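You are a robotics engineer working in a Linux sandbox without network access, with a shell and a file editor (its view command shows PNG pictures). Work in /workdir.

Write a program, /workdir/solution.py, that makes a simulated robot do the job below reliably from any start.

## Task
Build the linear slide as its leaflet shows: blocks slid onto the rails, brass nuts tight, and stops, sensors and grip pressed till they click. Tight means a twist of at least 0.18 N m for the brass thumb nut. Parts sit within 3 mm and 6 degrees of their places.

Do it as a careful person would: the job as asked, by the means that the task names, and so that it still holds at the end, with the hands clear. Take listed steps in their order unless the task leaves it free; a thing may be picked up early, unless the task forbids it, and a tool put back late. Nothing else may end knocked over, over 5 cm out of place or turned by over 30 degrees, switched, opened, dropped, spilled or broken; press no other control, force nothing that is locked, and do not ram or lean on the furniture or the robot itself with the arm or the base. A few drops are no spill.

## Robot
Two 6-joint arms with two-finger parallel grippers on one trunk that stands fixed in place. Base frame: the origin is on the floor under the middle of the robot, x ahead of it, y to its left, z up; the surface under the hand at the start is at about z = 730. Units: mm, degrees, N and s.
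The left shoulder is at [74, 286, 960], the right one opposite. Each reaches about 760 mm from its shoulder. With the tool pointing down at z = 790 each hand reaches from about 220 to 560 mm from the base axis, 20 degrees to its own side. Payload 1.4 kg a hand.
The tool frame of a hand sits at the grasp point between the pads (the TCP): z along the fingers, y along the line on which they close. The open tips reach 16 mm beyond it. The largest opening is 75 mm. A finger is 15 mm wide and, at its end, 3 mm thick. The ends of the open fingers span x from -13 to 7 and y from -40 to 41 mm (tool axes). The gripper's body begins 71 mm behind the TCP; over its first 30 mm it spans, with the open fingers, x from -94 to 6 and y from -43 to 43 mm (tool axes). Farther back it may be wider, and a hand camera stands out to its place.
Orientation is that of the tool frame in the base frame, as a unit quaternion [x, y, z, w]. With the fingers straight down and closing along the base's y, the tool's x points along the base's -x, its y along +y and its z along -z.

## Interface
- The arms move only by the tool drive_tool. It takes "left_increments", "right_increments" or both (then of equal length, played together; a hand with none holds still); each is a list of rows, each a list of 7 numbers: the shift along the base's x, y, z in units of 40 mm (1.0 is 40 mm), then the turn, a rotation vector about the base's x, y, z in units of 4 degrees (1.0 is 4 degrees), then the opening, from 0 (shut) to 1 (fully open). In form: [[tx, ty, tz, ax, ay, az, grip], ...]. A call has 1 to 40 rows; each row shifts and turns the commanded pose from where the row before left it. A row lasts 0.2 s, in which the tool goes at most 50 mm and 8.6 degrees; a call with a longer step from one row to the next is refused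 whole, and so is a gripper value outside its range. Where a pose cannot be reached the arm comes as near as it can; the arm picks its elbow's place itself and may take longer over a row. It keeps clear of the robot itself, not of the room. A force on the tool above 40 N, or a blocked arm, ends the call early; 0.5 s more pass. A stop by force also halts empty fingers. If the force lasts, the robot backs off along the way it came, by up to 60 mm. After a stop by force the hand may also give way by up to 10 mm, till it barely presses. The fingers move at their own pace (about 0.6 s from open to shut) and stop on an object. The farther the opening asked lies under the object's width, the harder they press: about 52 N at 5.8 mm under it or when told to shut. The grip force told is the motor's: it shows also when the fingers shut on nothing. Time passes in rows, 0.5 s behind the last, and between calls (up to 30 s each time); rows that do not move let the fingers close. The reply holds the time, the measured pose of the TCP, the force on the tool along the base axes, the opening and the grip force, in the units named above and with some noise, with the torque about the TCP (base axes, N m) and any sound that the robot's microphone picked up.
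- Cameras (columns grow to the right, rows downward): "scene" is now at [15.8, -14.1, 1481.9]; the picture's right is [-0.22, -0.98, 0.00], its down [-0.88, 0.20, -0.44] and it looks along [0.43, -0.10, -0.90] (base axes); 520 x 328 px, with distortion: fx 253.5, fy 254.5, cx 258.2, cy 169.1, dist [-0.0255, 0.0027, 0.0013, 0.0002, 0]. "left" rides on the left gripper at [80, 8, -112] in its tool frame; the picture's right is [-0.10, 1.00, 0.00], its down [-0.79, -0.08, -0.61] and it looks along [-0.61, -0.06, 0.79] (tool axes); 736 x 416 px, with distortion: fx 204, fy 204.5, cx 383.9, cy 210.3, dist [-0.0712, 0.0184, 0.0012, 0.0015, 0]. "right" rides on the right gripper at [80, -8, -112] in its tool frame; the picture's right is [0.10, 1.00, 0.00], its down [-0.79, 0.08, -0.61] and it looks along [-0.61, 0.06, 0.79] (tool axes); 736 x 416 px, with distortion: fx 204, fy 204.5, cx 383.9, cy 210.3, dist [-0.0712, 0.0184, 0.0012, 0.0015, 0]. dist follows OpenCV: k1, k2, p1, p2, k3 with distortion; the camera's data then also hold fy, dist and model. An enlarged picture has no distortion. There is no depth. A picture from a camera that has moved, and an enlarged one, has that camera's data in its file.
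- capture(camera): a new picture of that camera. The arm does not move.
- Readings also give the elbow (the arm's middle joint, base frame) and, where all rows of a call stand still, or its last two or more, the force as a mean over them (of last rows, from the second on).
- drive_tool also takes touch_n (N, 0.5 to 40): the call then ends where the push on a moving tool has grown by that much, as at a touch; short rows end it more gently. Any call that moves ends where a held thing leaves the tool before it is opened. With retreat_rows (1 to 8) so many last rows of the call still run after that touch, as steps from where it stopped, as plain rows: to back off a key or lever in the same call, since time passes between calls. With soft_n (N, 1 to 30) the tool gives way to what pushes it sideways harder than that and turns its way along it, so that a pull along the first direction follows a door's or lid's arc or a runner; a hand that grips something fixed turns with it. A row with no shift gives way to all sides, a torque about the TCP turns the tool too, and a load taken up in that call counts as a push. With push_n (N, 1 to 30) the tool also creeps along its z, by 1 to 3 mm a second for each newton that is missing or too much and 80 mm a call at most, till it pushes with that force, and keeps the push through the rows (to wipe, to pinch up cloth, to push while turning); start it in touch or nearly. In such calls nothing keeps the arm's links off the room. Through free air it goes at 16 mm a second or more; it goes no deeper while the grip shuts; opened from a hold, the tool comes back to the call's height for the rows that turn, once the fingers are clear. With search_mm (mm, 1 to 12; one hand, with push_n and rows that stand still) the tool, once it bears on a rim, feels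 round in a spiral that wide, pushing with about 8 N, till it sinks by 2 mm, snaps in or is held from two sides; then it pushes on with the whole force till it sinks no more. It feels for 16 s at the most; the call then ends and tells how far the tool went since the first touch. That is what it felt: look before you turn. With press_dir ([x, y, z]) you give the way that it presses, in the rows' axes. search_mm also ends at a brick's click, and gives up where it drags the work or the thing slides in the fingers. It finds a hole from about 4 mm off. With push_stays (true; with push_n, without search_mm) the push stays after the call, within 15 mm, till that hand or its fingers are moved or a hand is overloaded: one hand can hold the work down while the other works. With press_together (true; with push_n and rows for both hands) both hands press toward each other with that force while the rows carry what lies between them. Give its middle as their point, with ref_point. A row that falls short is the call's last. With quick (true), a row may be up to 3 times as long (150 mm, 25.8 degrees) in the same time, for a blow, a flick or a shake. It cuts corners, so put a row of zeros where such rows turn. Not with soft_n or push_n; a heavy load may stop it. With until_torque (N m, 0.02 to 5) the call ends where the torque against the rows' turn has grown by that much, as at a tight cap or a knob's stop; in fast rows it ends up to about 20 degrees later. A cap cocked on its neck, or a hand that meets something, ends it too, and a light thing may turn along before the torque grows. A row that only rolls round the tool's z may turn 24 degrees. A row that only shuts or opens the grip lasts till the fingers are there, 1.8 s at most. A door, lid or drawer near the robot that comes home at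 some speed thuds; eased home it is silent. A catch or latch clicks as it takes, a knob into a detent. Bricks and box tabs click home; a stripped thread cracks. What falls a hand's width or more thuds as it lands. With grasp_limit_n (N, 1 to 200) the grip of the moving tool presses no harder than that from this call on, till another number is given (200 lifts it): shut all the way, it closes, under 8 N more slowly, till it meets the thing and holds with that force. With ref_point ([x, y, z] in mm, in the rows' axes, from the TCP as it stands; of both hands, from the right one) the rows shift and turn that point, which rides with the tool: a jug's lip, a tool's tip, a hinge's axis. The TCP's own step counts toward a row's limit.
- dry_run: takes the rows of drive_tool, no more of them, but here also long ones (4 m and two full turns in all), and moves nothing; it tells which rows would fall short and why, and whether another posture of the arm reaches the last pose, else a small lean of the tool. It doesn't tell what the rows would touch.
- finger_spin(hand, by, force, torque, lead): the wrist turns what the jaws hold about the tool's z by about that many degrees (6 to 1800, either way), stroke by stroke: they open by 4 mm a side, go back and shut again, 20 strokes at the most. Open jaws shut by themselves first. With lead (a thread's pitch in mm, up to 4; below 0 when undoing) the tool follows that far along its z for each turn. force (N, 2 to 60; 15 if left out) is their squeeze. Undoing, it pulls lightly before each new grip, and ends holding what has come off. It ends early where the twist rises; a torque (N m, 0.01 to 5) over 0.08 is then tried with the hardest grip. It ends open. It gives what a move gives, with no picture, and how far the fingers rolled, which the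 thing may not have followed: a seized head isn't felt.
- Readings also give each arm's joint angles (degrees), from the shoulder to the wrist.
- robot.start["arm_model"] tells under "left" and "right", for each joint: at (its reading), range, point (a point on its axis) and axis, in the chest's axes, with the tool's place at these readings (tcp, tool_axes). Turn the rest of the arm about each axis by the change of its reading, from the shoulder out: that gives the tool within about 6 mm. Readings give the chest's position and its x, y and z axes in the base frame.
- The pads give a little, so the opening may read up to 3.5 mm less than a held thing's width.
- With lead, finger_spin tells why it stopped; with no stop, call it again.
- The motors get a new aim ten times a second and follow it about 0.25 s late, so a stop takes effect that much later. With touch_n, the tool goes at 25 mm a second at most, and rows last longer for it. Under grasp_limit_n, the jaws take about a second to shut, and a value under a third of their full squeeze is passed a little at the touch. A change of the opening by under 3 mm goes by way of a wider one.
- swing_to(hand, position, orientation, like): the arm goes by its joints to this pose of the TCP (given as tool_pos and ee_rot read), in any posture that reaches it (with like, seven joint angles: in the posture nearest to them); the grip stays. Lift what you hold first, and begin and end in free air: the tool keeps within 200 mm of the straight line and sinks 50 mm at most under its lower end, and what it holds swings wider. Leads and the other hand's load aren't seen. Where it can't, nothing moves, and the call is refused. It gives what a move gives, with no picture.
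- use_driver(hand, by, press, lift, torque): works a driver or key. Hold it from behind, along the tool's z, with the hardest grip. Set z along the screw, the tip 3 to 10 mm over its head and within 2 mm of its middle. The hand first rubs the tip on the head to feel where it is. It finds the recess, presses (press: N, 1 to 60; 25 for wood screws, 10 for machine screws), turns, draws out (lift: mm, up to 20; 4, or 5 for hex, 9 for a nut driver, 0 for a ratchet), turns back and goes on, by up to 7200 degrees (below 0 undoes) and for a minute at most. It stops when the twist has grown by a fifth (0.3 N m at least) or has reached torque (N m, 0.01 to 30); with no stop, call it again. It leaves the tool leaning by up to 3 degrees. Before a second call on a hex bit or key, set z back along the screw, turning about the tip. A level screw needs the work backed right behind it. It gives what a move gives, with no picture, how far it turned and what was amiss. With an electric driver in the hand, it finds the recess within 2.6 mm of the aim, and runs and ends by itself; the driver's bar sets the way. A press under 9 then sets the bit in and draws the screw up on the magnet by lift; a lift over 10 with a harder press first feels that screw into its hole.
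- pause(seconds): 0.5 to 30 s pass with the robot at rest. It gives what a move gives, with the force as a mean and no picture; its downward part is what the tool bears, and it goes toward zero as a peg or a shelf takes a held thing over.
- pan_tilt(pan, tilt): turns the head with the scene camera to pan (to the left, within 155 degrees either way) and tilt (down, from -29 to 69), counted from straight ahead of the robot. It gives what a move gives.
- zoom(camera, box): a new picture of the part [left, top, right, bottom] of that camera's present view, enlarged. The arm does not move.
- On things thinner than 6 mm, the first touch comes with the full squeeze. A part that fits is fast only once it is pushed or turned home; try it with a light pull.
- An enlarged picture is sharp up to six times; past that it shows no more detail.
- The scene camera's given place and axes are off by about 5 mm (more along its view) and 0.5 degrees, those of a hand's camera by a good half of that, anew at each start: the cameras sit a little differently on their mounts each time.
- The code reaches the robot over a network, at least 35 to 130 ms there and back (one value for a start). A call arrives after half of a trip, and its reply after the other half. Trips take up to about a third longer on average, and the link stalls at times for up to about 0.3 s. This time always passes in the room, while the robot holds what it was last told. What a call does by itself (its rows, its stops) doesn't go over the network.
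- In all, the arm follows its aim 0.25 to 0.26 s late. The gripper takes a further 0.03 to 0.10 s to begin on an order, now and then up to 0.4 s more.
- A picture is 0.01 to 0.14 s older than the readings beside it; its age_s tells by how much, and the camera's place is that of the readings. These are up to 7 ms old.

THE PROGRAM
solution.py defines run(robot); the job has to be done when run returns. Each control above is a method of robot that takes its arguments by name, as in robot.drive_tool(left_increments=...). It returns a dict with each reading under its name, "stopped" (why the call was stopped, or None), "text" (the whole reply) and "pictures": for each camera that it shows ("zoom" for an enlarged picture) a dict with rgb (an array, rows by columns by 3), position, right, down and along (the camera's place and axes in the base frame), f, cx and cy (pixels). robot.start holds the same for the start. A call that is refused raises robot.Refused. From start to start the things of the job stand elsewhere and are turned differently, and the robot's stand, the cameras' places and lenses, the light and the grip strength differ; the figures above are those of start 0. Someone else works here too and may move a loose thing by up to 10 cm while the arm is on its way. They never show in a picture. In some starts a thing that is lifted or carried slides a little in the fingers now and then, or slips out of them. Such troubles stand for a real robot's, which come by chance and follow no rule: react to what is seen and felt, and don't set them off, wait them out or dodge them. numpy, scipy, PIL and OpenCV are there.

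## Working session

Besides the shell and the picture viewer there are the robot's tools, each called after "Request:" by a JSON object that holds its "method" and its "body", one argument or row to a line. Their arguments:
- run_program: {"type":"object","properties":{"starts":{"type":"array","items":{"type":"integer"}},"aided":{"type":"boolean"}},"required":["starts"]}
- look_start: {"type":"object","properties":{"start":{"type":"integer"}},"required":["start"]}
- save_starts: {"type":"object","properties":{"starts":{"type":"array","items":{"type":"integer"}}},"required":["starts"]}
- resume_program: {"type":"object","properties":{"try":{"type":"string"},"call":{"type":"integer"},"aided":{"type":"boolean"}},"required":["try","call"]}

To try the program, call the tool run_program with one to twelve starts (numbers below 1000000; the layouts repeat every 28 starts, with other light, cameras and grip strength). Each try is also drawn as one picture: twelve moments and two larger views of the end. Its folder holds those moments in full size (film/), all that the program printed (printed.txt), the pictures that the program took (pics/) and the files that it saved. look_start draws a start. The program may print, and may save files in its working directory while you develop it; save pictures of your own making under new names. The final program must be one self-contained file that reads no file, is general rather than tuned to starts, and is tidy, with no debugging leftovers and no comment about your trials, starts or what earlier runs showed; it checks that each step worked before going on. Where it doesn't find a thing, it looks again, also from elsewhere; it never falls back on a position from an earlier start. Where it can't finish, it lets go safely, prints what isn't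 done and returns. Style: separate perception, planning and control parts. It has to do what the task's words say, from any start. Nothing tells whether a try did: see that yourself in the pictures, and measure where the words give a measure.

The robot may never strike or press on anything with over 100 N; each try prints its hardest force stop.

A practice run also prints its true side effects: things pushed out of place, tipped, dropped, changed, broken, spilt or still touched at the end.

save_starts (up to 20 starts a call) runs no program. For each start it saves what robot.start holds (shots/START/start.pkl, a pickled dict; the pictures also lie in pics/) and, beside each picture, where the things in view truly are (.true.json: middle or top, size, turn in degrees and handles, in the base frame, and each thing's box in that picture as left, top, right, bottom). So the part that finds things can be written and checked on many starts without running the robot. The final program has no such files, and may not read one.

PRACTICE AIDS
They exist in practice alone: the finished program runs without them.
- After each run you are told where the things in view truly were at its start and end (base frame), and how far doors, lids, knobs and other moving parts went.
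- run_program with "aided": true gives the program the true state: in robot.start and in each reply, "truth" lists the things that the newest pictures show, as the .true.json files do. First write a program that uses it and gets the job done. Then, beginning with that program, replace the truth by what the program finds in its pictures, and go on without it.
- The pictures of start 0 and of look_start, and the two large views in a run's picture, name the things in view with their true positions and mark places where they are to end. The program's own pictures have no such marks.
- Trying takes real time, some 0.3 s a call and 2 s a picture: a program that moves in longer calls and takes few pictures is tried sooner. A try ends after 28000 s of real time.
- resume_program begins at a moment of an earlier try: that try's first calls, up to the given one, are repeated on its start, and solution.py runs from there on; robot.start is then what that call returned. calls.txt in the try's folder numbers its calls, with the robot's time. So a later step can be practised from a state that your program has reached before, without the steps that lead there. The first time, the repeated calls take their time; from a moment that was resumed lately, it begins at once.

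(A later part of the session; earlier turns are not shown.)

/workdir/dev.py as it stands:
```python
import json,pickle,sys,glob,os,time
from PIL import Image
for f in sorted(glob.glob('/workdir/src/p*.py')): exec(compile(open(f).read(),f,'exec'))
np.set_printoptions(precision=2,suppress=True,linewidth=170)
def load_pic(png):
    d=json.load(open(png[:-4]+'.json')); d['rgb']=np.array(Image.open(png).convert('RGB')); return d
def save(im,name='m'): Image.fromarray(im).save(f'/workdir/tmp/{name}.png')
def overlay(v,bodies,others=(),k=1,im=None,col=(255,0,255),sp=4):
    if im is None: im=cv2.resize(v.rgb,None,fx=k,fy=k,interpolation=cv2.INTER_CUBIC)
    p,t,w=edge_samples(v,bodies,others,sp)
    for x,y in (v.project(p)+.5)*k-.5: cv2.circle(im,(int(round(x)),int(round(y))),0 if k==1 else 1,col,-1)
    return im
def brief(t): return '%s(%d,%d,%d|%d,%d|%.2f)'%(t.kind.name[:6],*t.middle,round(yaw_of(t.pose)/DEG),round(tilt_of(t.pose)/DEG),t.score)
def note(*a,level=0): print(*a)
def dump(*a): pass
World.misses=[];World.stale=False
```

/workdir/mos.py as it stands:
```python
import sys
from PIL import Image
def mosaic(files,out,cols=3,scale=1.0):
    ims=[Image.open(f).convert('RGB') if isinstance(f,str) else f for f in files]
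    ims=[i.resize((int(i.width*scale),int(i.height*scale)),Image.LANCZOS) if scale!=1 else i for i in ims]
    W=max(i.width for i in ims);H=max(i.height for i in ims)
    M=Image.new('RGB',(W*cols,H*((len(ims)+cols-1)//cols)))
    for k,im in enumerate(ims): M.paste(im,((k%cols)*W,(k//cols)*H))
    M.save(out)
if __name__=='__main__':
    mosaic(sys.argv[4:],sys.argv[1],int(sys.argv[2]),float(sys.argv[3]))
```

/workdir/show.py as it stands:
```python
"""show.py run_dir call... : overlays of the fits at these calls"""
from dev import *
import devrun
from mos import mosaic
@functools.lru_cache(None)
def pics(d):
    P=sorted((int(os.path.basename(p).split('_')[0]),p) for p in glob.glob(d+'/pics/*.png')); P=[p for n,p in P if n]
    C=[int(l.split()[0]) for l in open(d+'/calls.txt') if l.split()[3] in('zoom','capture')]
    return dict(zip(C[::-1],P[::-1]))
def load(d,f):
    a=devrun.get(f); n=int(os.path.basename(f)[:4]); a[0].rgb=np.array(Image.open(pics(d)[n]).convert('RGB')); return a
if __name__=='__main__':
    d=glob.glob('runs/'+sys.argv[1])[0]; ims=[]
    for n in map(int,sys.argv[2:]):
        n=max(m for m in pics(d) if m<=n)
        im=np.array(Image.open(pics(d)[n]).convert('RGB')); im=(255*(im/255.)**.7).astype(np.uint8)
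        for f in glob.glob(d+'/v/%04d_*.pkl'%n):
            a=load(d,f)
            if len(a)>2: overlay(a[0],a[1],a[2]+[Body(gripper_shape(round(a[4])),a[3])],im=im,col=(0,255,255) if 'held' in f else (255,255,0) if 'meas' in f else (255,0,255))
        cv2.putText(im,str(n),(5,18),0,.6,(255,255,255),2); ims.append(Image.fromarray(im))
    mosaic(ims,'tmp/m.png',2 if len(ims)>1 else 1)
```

View /workdir/tmp/m.png

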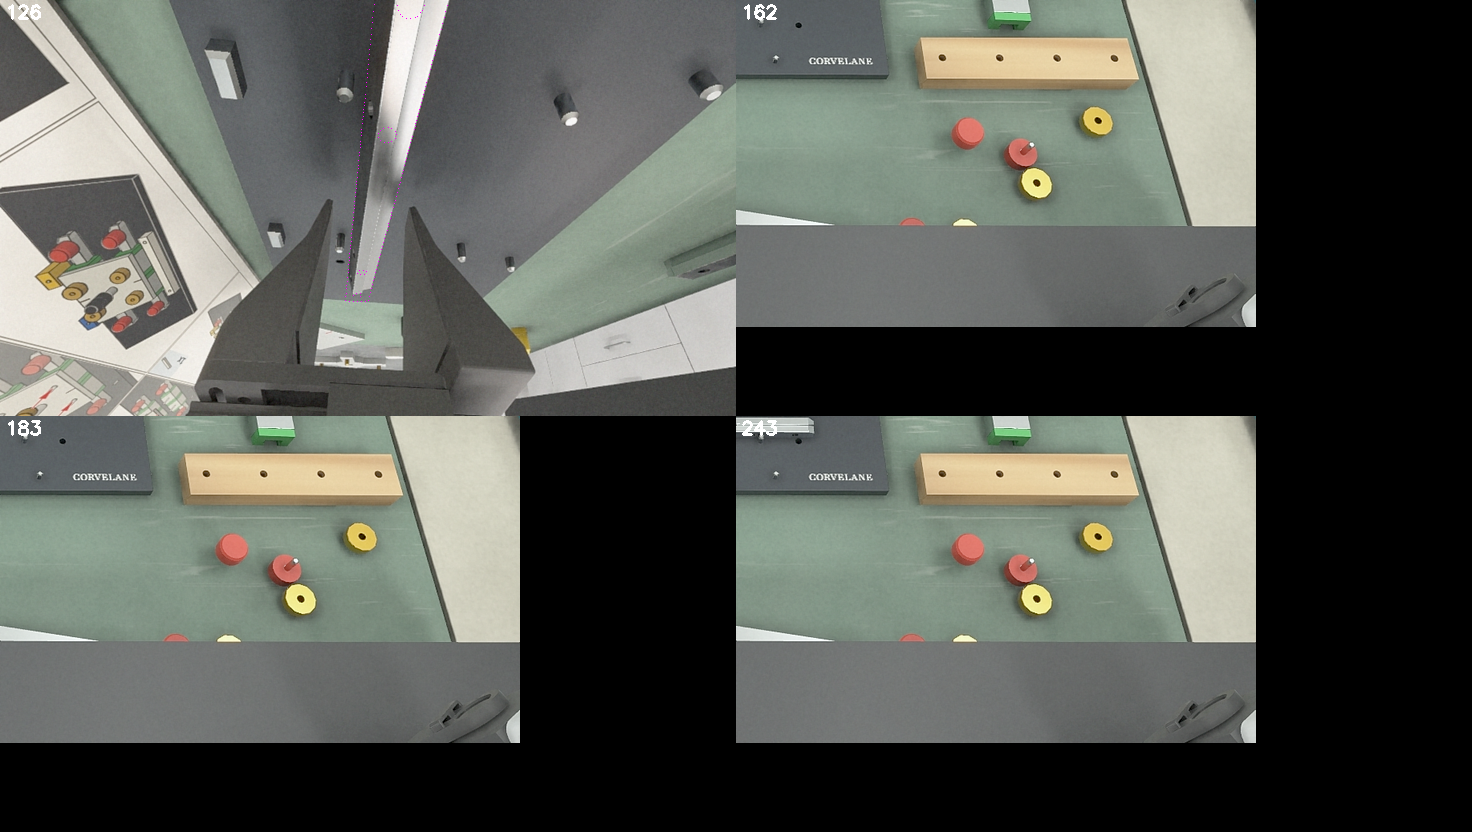

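```bash
cd /workdir && ./L 039_start51 0 114 'DROP|LEG|TROUBLE|RAKE|closed' | cut -c1-150; ./L 039_start51 114 135 'closed'; ./L 039_start54 0 424 'closed'; cat src/p1_shapes.py; python show.py 039_start51 118 120 122 124
```

```text
25 33 LEG rail(278,-80,737|86,0|0.98) left site cost 1.0 hold [0. 0. 11.] y head -94 -90 lean 15 15 [447.05 -24.68 744.]
35 50 closed 15.50 16
36 52 DROP 6 11
38 56 TROUBLE the rail slipped out of the fingers
40 58 LEG rail(411,-61,750|89,0|0.85) left site cost 1.1 hold [0. 0. 11.] y head -91 -90 lean 15 15 [447.05 -24.68 744.]
58 80 closed 15.50 16
76 103 TROUBLE the rail is not in its place
90 124 LEG rail(430,-20,751|90,0|0.92) right site cost 1.1 hold [0. 0. 11.] y head 90 90 lean 10 10 [447.05 -24.68 744.]
101 151 TROUBLE could not bring the right hand to its place
102 152 RAKE rail(434,-17,744|89,22|0.92) None
114 159 TROUBLE found no way to bring the rail to its place
114 159 LEG rail(430,-20,751|90,0|0.92) right site cost 2.5 hold [0. 0. 11.] y head 90 90 lean 20 20 [447.05 -24.68 744.]
129 188 closed 13.40 16
38 50 closed 15.70 16
67 98 closed 15.70 16
151 251 closed 0.00 16
236 439 closed 13.50 16
341 593 closed 11.30 16
411 689 closed 15.70 16


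# ---------------------------------------------------------------------------------------------------
# Models of the parts and of the gripper
# ---------------------------------------------------------------------------------------------------

UNSEEN = (0, 0)


def rectangle(length, width, z, x=0.0, y=0.0):
    return np.array([[x + a * length / 2, y + b * width / 2, z] for a, b in ((-1, -1), (1, -1), (1, 1), (-1, 1))])


def section(x, width, low, high):
    return np.array([[x, -width / 2, low], [x, width / 2, low], [x, width / 2, high], [x, -width / 2, high]])


def circle(radius, z, x=0.0, y=0.0, count=16):
    a = np.arange(count) * 2 * math.pi / count
    return np.column_stack([x + radius * np.cos(a), y + radius * np.sin(a), np.full(count, float(z))])


class Shape:
    """Convex solids, which hide what is behind them, and sampled edges, which are looked for in pictures.

    An edge sample holds a point, a tangent, the normals of its two faces, the length that it stands for,
    and how well it shows as an outline and as a crease. A solid's tint tells whether it has the colour
    by which its part is found (1), may have it (0), or has another (-1).
    """

    def __init__(self):
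        self.edges = np.zeros((0, 15))
        self.barrels, self.solids, self.patches = [], [], []
        self.corners = np.zeros((0, 3))
        self.tint = 1

    def tinted(self, tint):
        self.tint = tint
        return self

    def patch(self, corners, tint):
        self.patches.append((corners, tint))
        return self

    def _edge(self, points, tangents, first, second, length, outline, crease):
        columns = [np.broadcast_to(c, (len(points), 3))
                   for c in (points, tangents, first, second, (length, outline, crease))]
        self.edges = np.vstack([self.edges, np.hstack(columns)])

    def line(self, a, b, first=UP, second=UP, outline=1.0, crease=1.0):
        a, b = np.asarray(a, float), np.asarray(b, float)
        length = norm(b - a)
        count = int(length / (1.2 if length > 100 else 0.6) + 0.01)
        if count > 0 and max(outline, crease) > 0:
            t = (np.arange(count)[:, None] + 0.5) / count
            self._edge(a + t * (b - a), unit(b - a), first, second, length / count, outline, crease)
        return self

    def ring(self, radius, z, x=0.0, y=0.0, below=(0, 1), above=(0, 1), outline=1.0, crease=1.0):
        """A circular edge; its faces' normals are given as (outward, upward)."""
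        count = 12 * math.ceil(radius * 0.85)
        out = circle(1, 0, count=count)
        self._edge(out * radius + (x, y, z), np.cross(UP, out), out * below[0] + UP * below[1],
                   out * above[0] + UP * above[1], 2 * math.pi * radius / count, outline, crease)
        return self

    def prism(self, low, high, foot=(0.3, 0.3), sides=(0.6, 0.2), top=(1.0, 0.8)):
        """The convex solid between two polygons, with weights (outline, crease) for its three kinds of edges."""
        low, high = np.asarray(low, float), np.asarray(high, float)
        corners = np.vstack([low, high])
        middle, after = corners.mean(0), np.roll(np.arange(len(low)), -1)
        anchors = np.vstack([(low + high + low[after] + high[after]) / 4, low[:1], high[:1]])
        normals = unit(np.vstack([np.cross(high[after] - low, high - low[after]),
                                  [np.cross(p[1] - p[0], p[2] - p[0]) for p in (low, high)]]))
        normals *= np.sign(np.sum(normals * (anchors - middle), 1))[:, None]
        self.solids.append((normals, np.sum(normals * anchors, 1), middle,
                            np.linalg.norm(corners - middle, axis=1).max()))
        self.corners = np.vstack([self.corners, corners])
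        for i, j in enumerate(after):
            self.line(low[i], low[j], normals[i], normals[-2], *foot)
            self.line(high[i], high[j], normals[i], normals[-1], *top)
            self.line(low[j], high[j], normals[i], normals[j], *sides)
        return self.patch(corners, self.tint)

    def bulk(self, low, high):
        return self.prism(low, high, UNSEEN, UNSEEN, UNSEEN)

    def lathe(self, profile, x=0.0, y=0.0, foot=(0.3, 0.3), outline=1.0, crease=0.5):
        """A round solid about an upright axis; the profile lists (radius, z) upwards."""
        steps = list(zip(profile, profile[1:]))
        normals = [(0, -1)] + [unit((b[1] - a[1], a[0] - b[0])) for a, b in steps] + [(0, 1)]
        for i, (radius, z) in enumerate(profile):
            self.ring(radius, z, x, y, normals[i], normals[i + 1], *(foot if i == 0 else (outline, crease)))
        for a, b in steps:
            self.bulk(circle(*a, x, y, 12), circle(*b, x, y, 12))
            if a[0] == b[0]:
                self.barrels.append((x, y, a[0], a[1], b[1], outline))
        return self

    def seen_edges(self, eye):
        """Points, tangents, lengths and weights of the edges that face an eye in the shape's frame."""
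        e = self.edges
        sight = unit(eye - e[:, :3])
        first, second = np.sum(sight * e[:, 6:9], 1), np.sum(sight * e[:, 9:12], 1)
        weight = np.where(np.minimum(first, second) > 0, e[:, 14], e[:, 13]) * (np.maximum(first, second) > 0.1)
        parts = [np.column_stack([e[:, :6], e[:, 12], weight])[weight > 0]]
        for x, y, radius, low, high, outline in self.barrels:
            distance = math.hypot(eye[0] - x, eye[1] - y)
            if distance > radius * 1.2:
                z = np.arange(low + 0.3, high, 0.6)
                for side in (-1, 1):
                    a = math.atan2(eye[1] - y, eye[0] - x) + side * math.acos(radius / distance)
                    rows = np.tile([x + radius * math.cos(a), y + radius * math.sin(a), 0, 0, 0, 1, 0.6, outline],
                                   (len(z), 1))
                    rows[:, 2] = z
                    parts.append(rows)
        return np.vstack(parts)

    def hides(self, eye, points, grow):
        """Which sight lines from the eye to the points pass through the shape, grown by some mm."""
        hidden = np.zeros(len(points), bool)
        sight = points - eye
        length = np.linalg.norm(sight, axis=1) + 1e-9
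        for normals, offsets, middle, radius in self.solids:
            ahead = sight @ (middle - eye) / length
            miss = norm(middle - eye) ** 2 - ahead ** 2 + (ahead - np.clip(ahead, 0, length)) ** 2
            near = np.flatnonzero(miss < (radius + 2 * max(grow, 0)) ** 2)
            if len(near):
                rate = sight[near] @ normals.T
                t = (offsets + grow - normals @ eye) / np.where(np.abs(rate) < 1e-9, 1e-9, rate)
                enter, leave = np.where(rate < 0, t, 0).max(1), np.where(rate >= 0, t, 1).min(1)
                hidden[near] |= np.maximum(enter, 0) < np.minimum(leave, 1)
        return hidden
```

View /workdir/tmp/m.png

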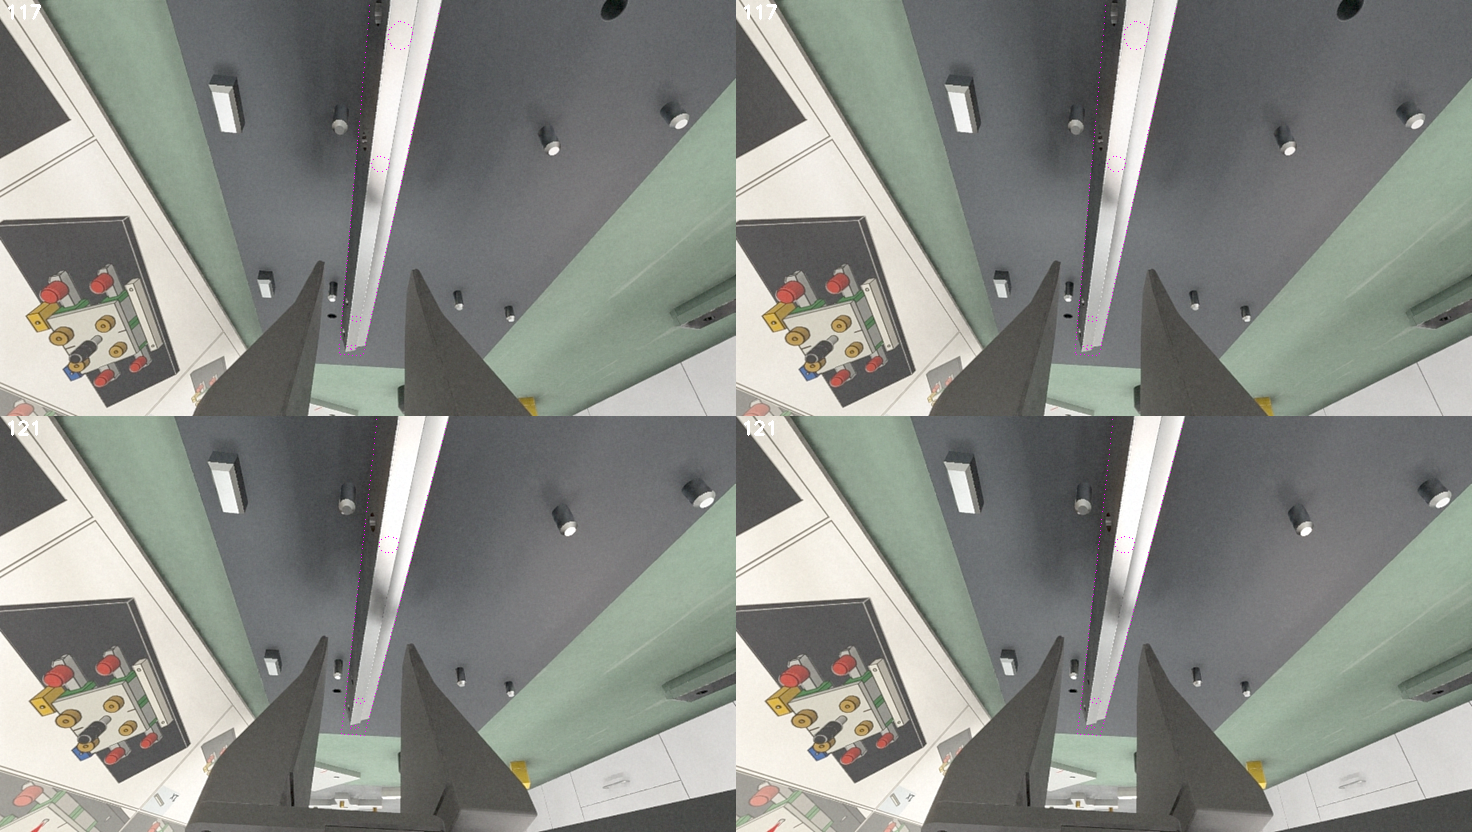

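```bash
cd /workdir && ./L 039_start51 36 80 | cut -c1-170; python show.py 039_start51 39 43 57 62 65 72
```

```text
36 52 DROP 6 11
38 56 TROUBLE the rail slipped out of the fingers
40 58 search left ['rail(411,-61,750|89,0|0.85)']
40 58 SITE rail [0. 36. 14.]
40 58 LEG rail(411,-61,750|89,0|0.85) left site cost 1.1 hold [0. 0. 11.] y head -91 -90 lean 15 15 [447.05 -24.68 744.]
43 63 see rail 1 0.82 246 [-1.85 -2.4 -3.7] [0.1 0.2 0.1] chi 8
43 63 see rail 1 0.95 226 [-1.35 -3.9 -5.2] [-1.5 -4.2 0.1] chi 10
45 66 settle [0.06 0.3 2.08] 2
46 66 see rail 1 0.93 231 [-0.11 -2.3 -1.4] [-0.3 -1.0 -0.0] chi 1
51 73 settle [-2.16 1.24 -1.5] 4
52 73 see rail 1 0.93 224 [-0.99 -0.3 -1.7] [0.1 -1.6 0.0] chi 1
57 79 settle [-2.55 0.8 -3.07] 4
58 80 closed 15.50 16
62 85 see bed 1 0.91 405 [-0.76 -0.5 -0.8] [-0.1 0.0 -0.0] chi 1
62 85 held rail 0.81 205 [-0.2 0.23 0.8] [-0.0 -0.3 0.1]
64 87 see bed 1 0.92 392 [-0.1 1.24 -0.2] [0.1 0.1 0.1] chi 2
64 87 held rail 0.80 195 [0.02 0. -0.0] [0.0 0.0 0.0]
64 87 offer [-2.45 1.92 -5.2] [0.0 -0.1 0.1] across 0.92
65 88 offer [-1.22 0.98 -5.5] [-0.1 -0.4 0.0] across 0.75
67 92 sunk [-0.27 0.17 6.] 0
68 93 force 6 [-0.1, 0.6, 7.0] [-0.06 2.72 0.6 0.5 -0.0 0.1] [446.6 -24.7 764.5]
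69 94 sunk [-0.09 0.25 6.7] 2
70 98 force 6 [-2.5, 2.6, 6.6] [-0.05 2.57 0.5 0.6 0.0 0.1] [446.5 -24.7 764.3]
72 99 see bed 1 0.94 384 [0.56 0.3 -0.0] [-0.0 -0.0 0.0] chi 1
72 99 held rail 0.82 185 [1.35 -0.2 0.6] [0.0 -0.9 0.0]
72 99 in [-0.84 1.01 5.7] [-0.5 0.8 -0.1]
75 103 see bed 1 0.94 378 [0.26 0.1 0.1] [-0.0 -0. 0.0] chi 0
75 103 measure rail 0.17 228 [0.09 0.1 -1.9] [-0.5 0.0 -0.0]
76 103 see bed 1 0.94 349 [-0.08 0.0 -0.0] [-0. 0.0 -0.0] chi 0
76 103 measure rail 0.14 220 [-0.18 0.0 0.4] [0.1 -0.1 0.3]
76 103 TROUBLE the rail is not in its place
78 104 search left []
```

View /workdir/tmp/m.png

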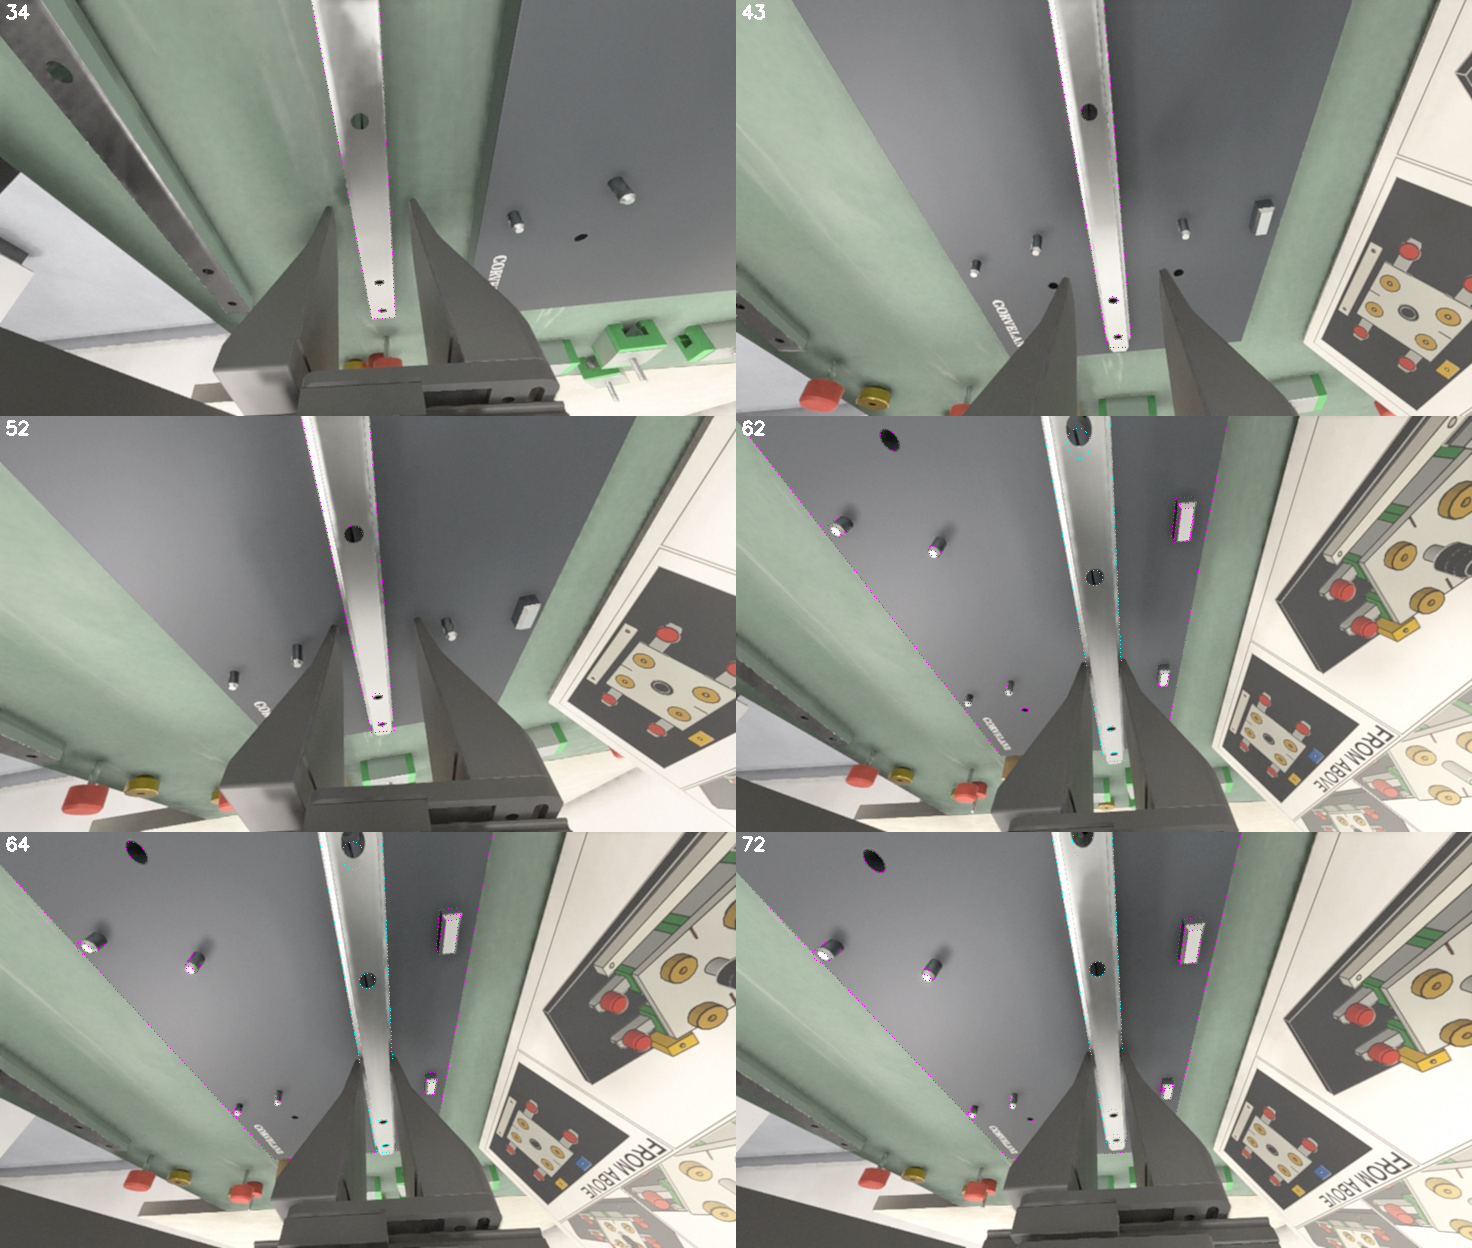

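```bash
cd /workdir && cat > tmp/a.py <<'E'
from PIL import Image
ims=[Image.open(f'runs/039_start{k}/film.png').crop((120,660,560,960)).resize((880,600),Image.LANCZOS) for k in (53,49,58,56)]
m=Image.new('RGB',(1760,1200))
for i,im in enumerate(ims): m.paste(im,(880*(i%2),600*(i//2)))
m.save('tmp/m.png')
E
python tmp/a.py; cat runs/039_start53/printed.txt | tail -5
```

```text
    if len(fails)>3: fails.clear(); raise RuntimeError('hopeless')
                                    ^^^^^^^^^^^^^^^^^^^^^^^^^^^^^^
RuntimeError: hopeless

calls 1082 sim 1523 real 2124
```

View /workdir/tmp/m.png

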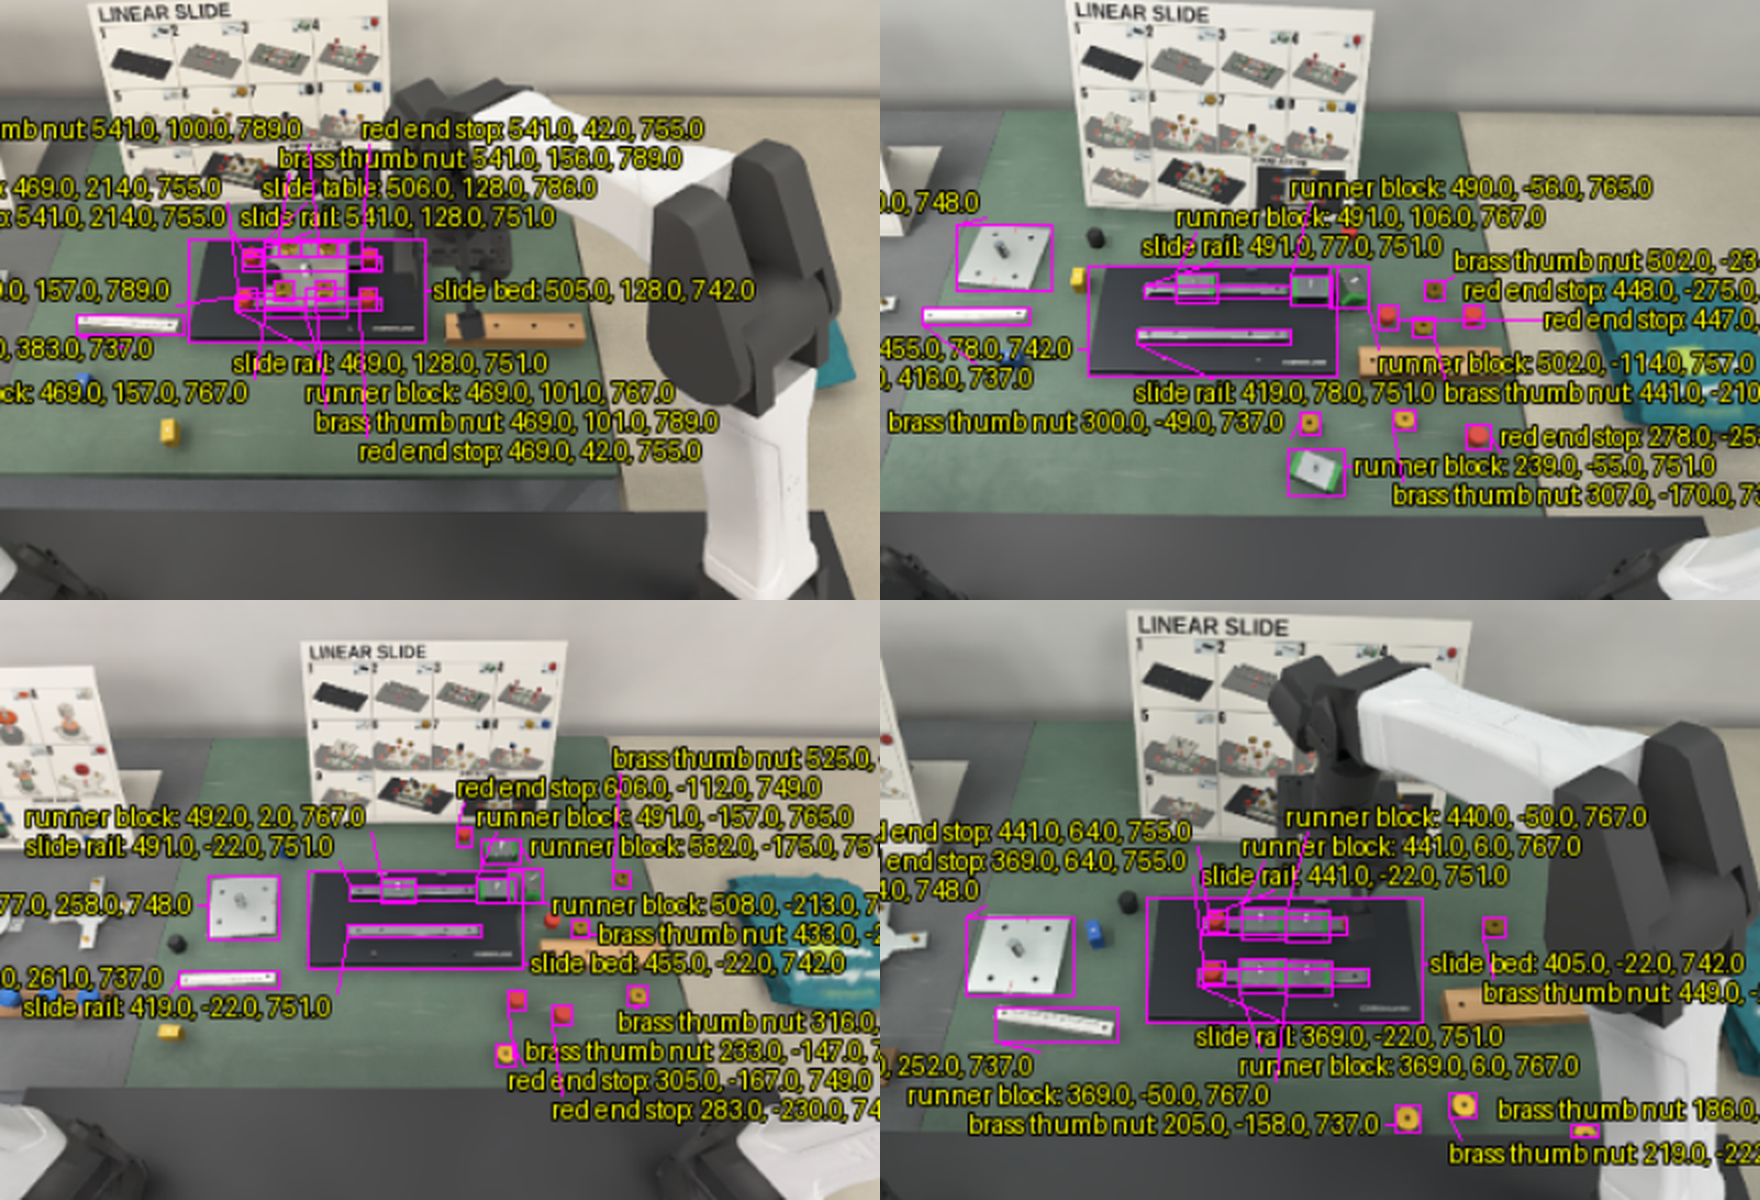

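```bash
cd /workdir && sed -n 60,262p src/p3_view.py
```

```text
            image = cv2.transform(image, np.array([[0.33, 0.34, 0.33], [1, -1, 0], [0.4, 0.4, -0.8]], np.float32))
            gain = (blur + 0.5) / 8 / np.sqrt((level + 25) / 125)
            self._slopes[blur] = (cv2.Sobel(image, -1, 1, 0) * gain, cv2.Sobel(image, -1, 0, 1) * gain)
        return self._slopes[blur]

    def contrast(self, pixels, normals, blur):
        """Strength of edges that run across the normals, at an array of pixels for each normal."""
        grid = pixels.astype(np.float32)
        gx, gy = (cv2.remap(g, grid, None, cv2.INTER_LINEAR) for g in self.slopes(blur))
        nx, ny = (normals[:, i, None, None].astype(np.float32) for i in (0, 1))
        across = np.sqrt(np.sum((gx * nx + gy * ny) ** 2, -1))
        lengthwise = np.sqrt(np.sum((gy * nx - gx * ny) ** 2, -1))
        return np.maximum(across - 0.7 * lengthwise, 0)


class Body:
    """A shape at a pose; its blur is how far its outline may be off when it hides other things."""

    def __init__(self, shape, at, blur=0.7):
        self.shape, self.pose, self.blur = shape, at, blur

    def moved(self, motion):
        return Body(self.shape, motion @ self.pose, self.blur)

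    def in_view(self, view):
        local = apply(inv(view.pose) @ self.pose, self.shape.corners)
        pixels = view.pixels(local)
        return local[:, 2].max() > 0 and np.all(pixels.max(0) > 0) and np.all(pixels.min(0) < (view.width, view.height))


def edge_samples(view, bodies, others=(), spacing=3.0):
    """Points, tangents and weights of the bodies' edges that the view should show."""
    rows, owners, eye = [np.zeros((0, 7))], [], view.pose[:3, 3]
    bodies = [body for body in bodies if body.in_view(view)]
    for body in bodies:
        e = body.shape.seen_edges(apply(inv(body.pose), eye))
        points, tangents = apply(body.pose, e[:, :3]), e[:, 3:6] @ body.pose[:3, :3].T
        pixels = view.project(points)
        span = np.linalg.norm(view.project(points + tangents * e[:, 6:7]) - pixels, axis=1)
        span = np.minimum(span, spacing) * (view.inside(pixels, 3) & (unit(points - eye) @ view.pose[:3, 2] > 0.35))
        keep = np.diff(np.floor(np.r_[0, np.cumsum(span)] / spacing + 1e-6)) > 0
        rows.append(np.column_stack([points, tangents, e[:, 7]])[keep])
        owners += [id(body)] * int(keep.sum())
    rows, owners = np.vstack(rows), np.array(owners)
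    for body in [other for other in others if other.in_view(view)] + bodies:
        back = inv(body.pose)
        local, local_eye, own = apply(back, rows[:, :3]), apply(back, eye), owners == id(body)
        hidden = np.zeros(len(rows), bool)
        for chosen, grow in ((own, -0.2), (~own, body.blur)):
            if chosen.any():
                hidden[chosen] = body.shape.hides(local_eye, local[chosen], grow)
        rows, owners = rows[~hidden], owners[~hidden]
    return rows[:, :3], rows[:, 3:6], rows[:, 6]


def image_edges(view, points, tangents):
    pixels = view.project(points)
    along = unit(view.project(points + 0.2 * tangents) - pixels)
    return pixels, np.column_stack([-along[:, 1], along[:, 0]])


def match_edges(view, pixels, normals, reach):
    """For each sample the offsets and the quality of up to three picture edges across it."""
    blur = 0.7 if reach < 9 else 1.3
    step = 0.5 if reach < 5 else 1.0
    steps = np.arange(-reach - step, reach + 1.01 * step, step)
    value = view.contrast(pixels[:, None] + normals[:, None] * steps[:, None], normals, blur)
    before, mid, after = value[:, :-2], value[:, 1:-1], value[:, 2:]
    peaks = np.where((mid > before) & (mid >= after), mid, 0)
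    best = np.argsort(-peaks, 1)[:, :3]
    before, mid, after, peaks = (np.take_along_axis(a, best, 1) for a in (before, mid, after, peaks))
    offsets = steps[1:-1][best] + step * np.clip((after - before) / (2 * (2 * mid - before - after) + 1e-6), -1, 1)
    quality = np.clip((peaks - 1.2) / 4.0, 0, 1) * np.sqrt(peaks / (peaks[:, :1] + 1e-6))
    return offsets, quality


def slack(shift, turn, axes=np.eye(4)):
    """The covariance of a twist, from its spreads in mm and degrees along the axes of a pose."""
    spread = np.r_[np.broadcast_to(shift, 3), np.broadcast_to(turn, 3) * DEG]
    root = np.kron(np.eye(2), axes[:3, :3]) * np.maximum(spread, [1e-3] * 3 + [1e-5] * 3)
    return root @ root.T


FIXED = slack(0.03, 0.01)


def motion_about(point, twist):
    return nudged(pose(point), twist) @ pose(-point)


def pixel_rates(view, points, about):
    """How the points' pixels move with a twist about a point."""
    pixels = view.project(points)
    rate = np.stack([(view.project(points + 0.1 * axis) - pixels) / 0.1 for axis in np.eye(3)], -1)
    return np.concatenate([rate, np.cross((points - about)[:, None], rate)], -1)


class Fit:
    """A twist about a point that lays edges on a picture, with the share of them that it shows and their number."""

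    def __init__(self, about, twist, cov, weights=np.zeros(0), found=np.zeros(0)):
        self.twist, self.cov, self.motion, self.found = twist, cov, motion_about(about, twist), found
        self.count = float(weights.sum())
        self.support = float(weights @ found) / max(self.count, 1)

    def good(self, support=0.6, count=25):
        return self.support >= support and self.count >= count


def align(view, samples, about, cov, twist, reaches):
    """Refines a twist, searching so many pixels to each side of the edges in each round."""
    home, home_tangents, weights = samples
    prior, first = np.linalg.inv(cov), twist
    for reach in reaches:
        pull = prior @ (twist - first * (reach > 2))
        motion = motion_about(about, twist)
        points = apply(motion, home)
        pixels, normals = image_edges(view, points, home_tangents @ motion[:3, :3].T)
        J = np.einsum("ni,nij->nj", normals, pixel_rates(view, points, about + twist[:3]))
        offsets, quality = match_edges(view, pixels, normals, reach)
        step = np.zeros(6)
        for scale in np.geomspace(reach * 0.8, max(reach * 0.25, 0.7), 5):
            belief = quality / (1 + ((offsets - (J @ step)[:, None]) / scale) ** 2) ** 2
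            pick = (np.arange(len(J)), belief.argmax(1))
            w = weights * belief[pick] * 0.25 / scale ** 2
            info = (J.T * w) @ J + prior
            step = np.linalg.solve(info, (J.T * w) @ offsets[pick] - pull)
        twist = twist + step
    close = quality * (np.abs(offsets - (J @ step)[:, None]) < 1.0 + 0.2 * view.scale_at(points.mean(0)))
    return Fit(about, twist, np.linalg.inv(info), weights, np.minimum(2 * close.max(1), 1))


def rival_twists(view, samples, about, cov, fit):
    """Twists that may do better than a fit: they leave the edges that it has found in place, and move the others."""
    points, weights, root = apply(fit.motion, samples[0]), samples[2], np.linalg.cholesky(cov)
    pixels, normals = image_edges(view, points, samples[1] @ fit.motion[:3, :3].T)
    rates = pixel_rates(view, points, about + fit.twist[:3]) @ root
    J = np.einsum("ni,nij->nj", normals, rates)
    kept, missed = weights * fit.found, weights * (1.001 - fit.found)
    for _ in range(3):
        ways = eigh((J.T * missed) @ J, (J.T * kept) @ J + 3 * np.eye(6))[1]
        kept = weights * fit.found / (1 + (J @ unit(ways[:, -1]) / 0.5) ** 2)
    for way in unit(ways.T[:-3:-1]):
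        speed = math.sqrt(missed @ (J @ way) ** 2 / missed.sum())
        amounts = np.linspace(-5.5, 5.5, 2 * int(min(4 * speed, 40)) + 3)
        moved = pixels[:, None] + (rates @ way)[:, None] * amounts[:, None]
        score = (missed + 0.3 * kept) @ np.minimum(view.contrast(moved, normals, 1.3), 8)
        best = amounts[np.argmax(score * (np.abs(amounts) * speed > 2))]
        if abs(best) * speed > 2:
            yield fit.twist + root @ way * best


def improved(view, samples, about, cov, fit):
    """Frees a fit that has stuck with only some of its edges in place."""
    for _ in range(3):
        twists = rival_twists(view, samples, about, cov, fit) if 0.3 < fit.support < 0.94 else ()
        best = max((align(view, samples, about, cov, twist, [4, 2.5, 2]) for twist in twists),
                   key=lambda rival: rival.support, default=fit)
        if best.support < fit.support + 0.025:
            break
        fit = best
    return fit


def likely_shifts(view, samples, spread):
    """The shifts in pixels, within a covariance, that bring most edges onto edges of the picture."""
    points, tangents, weights = (column[::len(column) // 200 + 1] for column in samples)
    pixels, normals = image_edges(view, points, tangents)
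    reach = np.clip(3.2 * np.sqrt(np.diag(spread)), 2, 70)
    step = max(1.5, reach.max() / 16)
    shifts = np.stack(np.meshgrid(*(np.arange(-int(r / step), int(r / step) + 1) * step for r in reach)), -1)
    flat = shifts.reshape(-1, 2)
    score = weights @ np.minimum(view.contrast(pixels[:, None] + flat, normals, 1.3 if step < 2.5 else 2.2), 8)
    score = score * (1 - 0.015 * np.sum(flat @ np.linalg.inv(spread) * flat, 1))
    score = score.reshape(shifts.shape[:2]).astype(np.float32)
    peaks = (score >= cv2.dilate(score, np.ones((3, 3)))) & (score >= min(0.75 * score.max(), score.max()))
    return shifts[peaks][np.argsort(-score[peaks])[:3]]


def locate(view, bodies, others, about, cov):
    """Fits bodies, which move as one by a twist of the given covariance, to a view."""
    samples = edge_samples(view, bodies, others)
    if len(samples[0]) < 8:
        return Fit(about, np.zeros(6), cov)
    rates = pixel_rates(view, samples[0], about)
    mean = rates.mean(0)
    spread = mean @ cov @ mean.T + 0.3 * np.eye(2)
    gain = cov @ mean.T @ np.linalg.inv(spread)
    rest = math.sqrt(max(np.einsum("nij,jk,nik->", rates, cov - gain @ mean @ cov, rates) / len(rates), 0))
    reaches = [reach for reach in (16, 10, 6) if reach < 3 * rest] + [4, 2.5]
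    best = None
    for shift in likely_shifts(view, samples, spread):
        fit = align(view, samples, about, cov, gain @ shift, reaches)
        if best is None or fit.support > best.support + 0.01:
            best = fit
        if best.support > 0.88:
            break
    if norm(mean @ best.twist) > 4:
        points, tangents, weights = edge_samples(view, [body.moved(best.motion) for body in bodies], others)
        if len(points) < 8:
            return Fit(about, np.zeros(6), cov)
        samples = (apply(inv(best.motion), points), tangents @ best.motion[:3, :3], weights)
    return improved(view, samples, about, cov, align(view, samples, about, cov, best.twist, [2.5, 2]))
```

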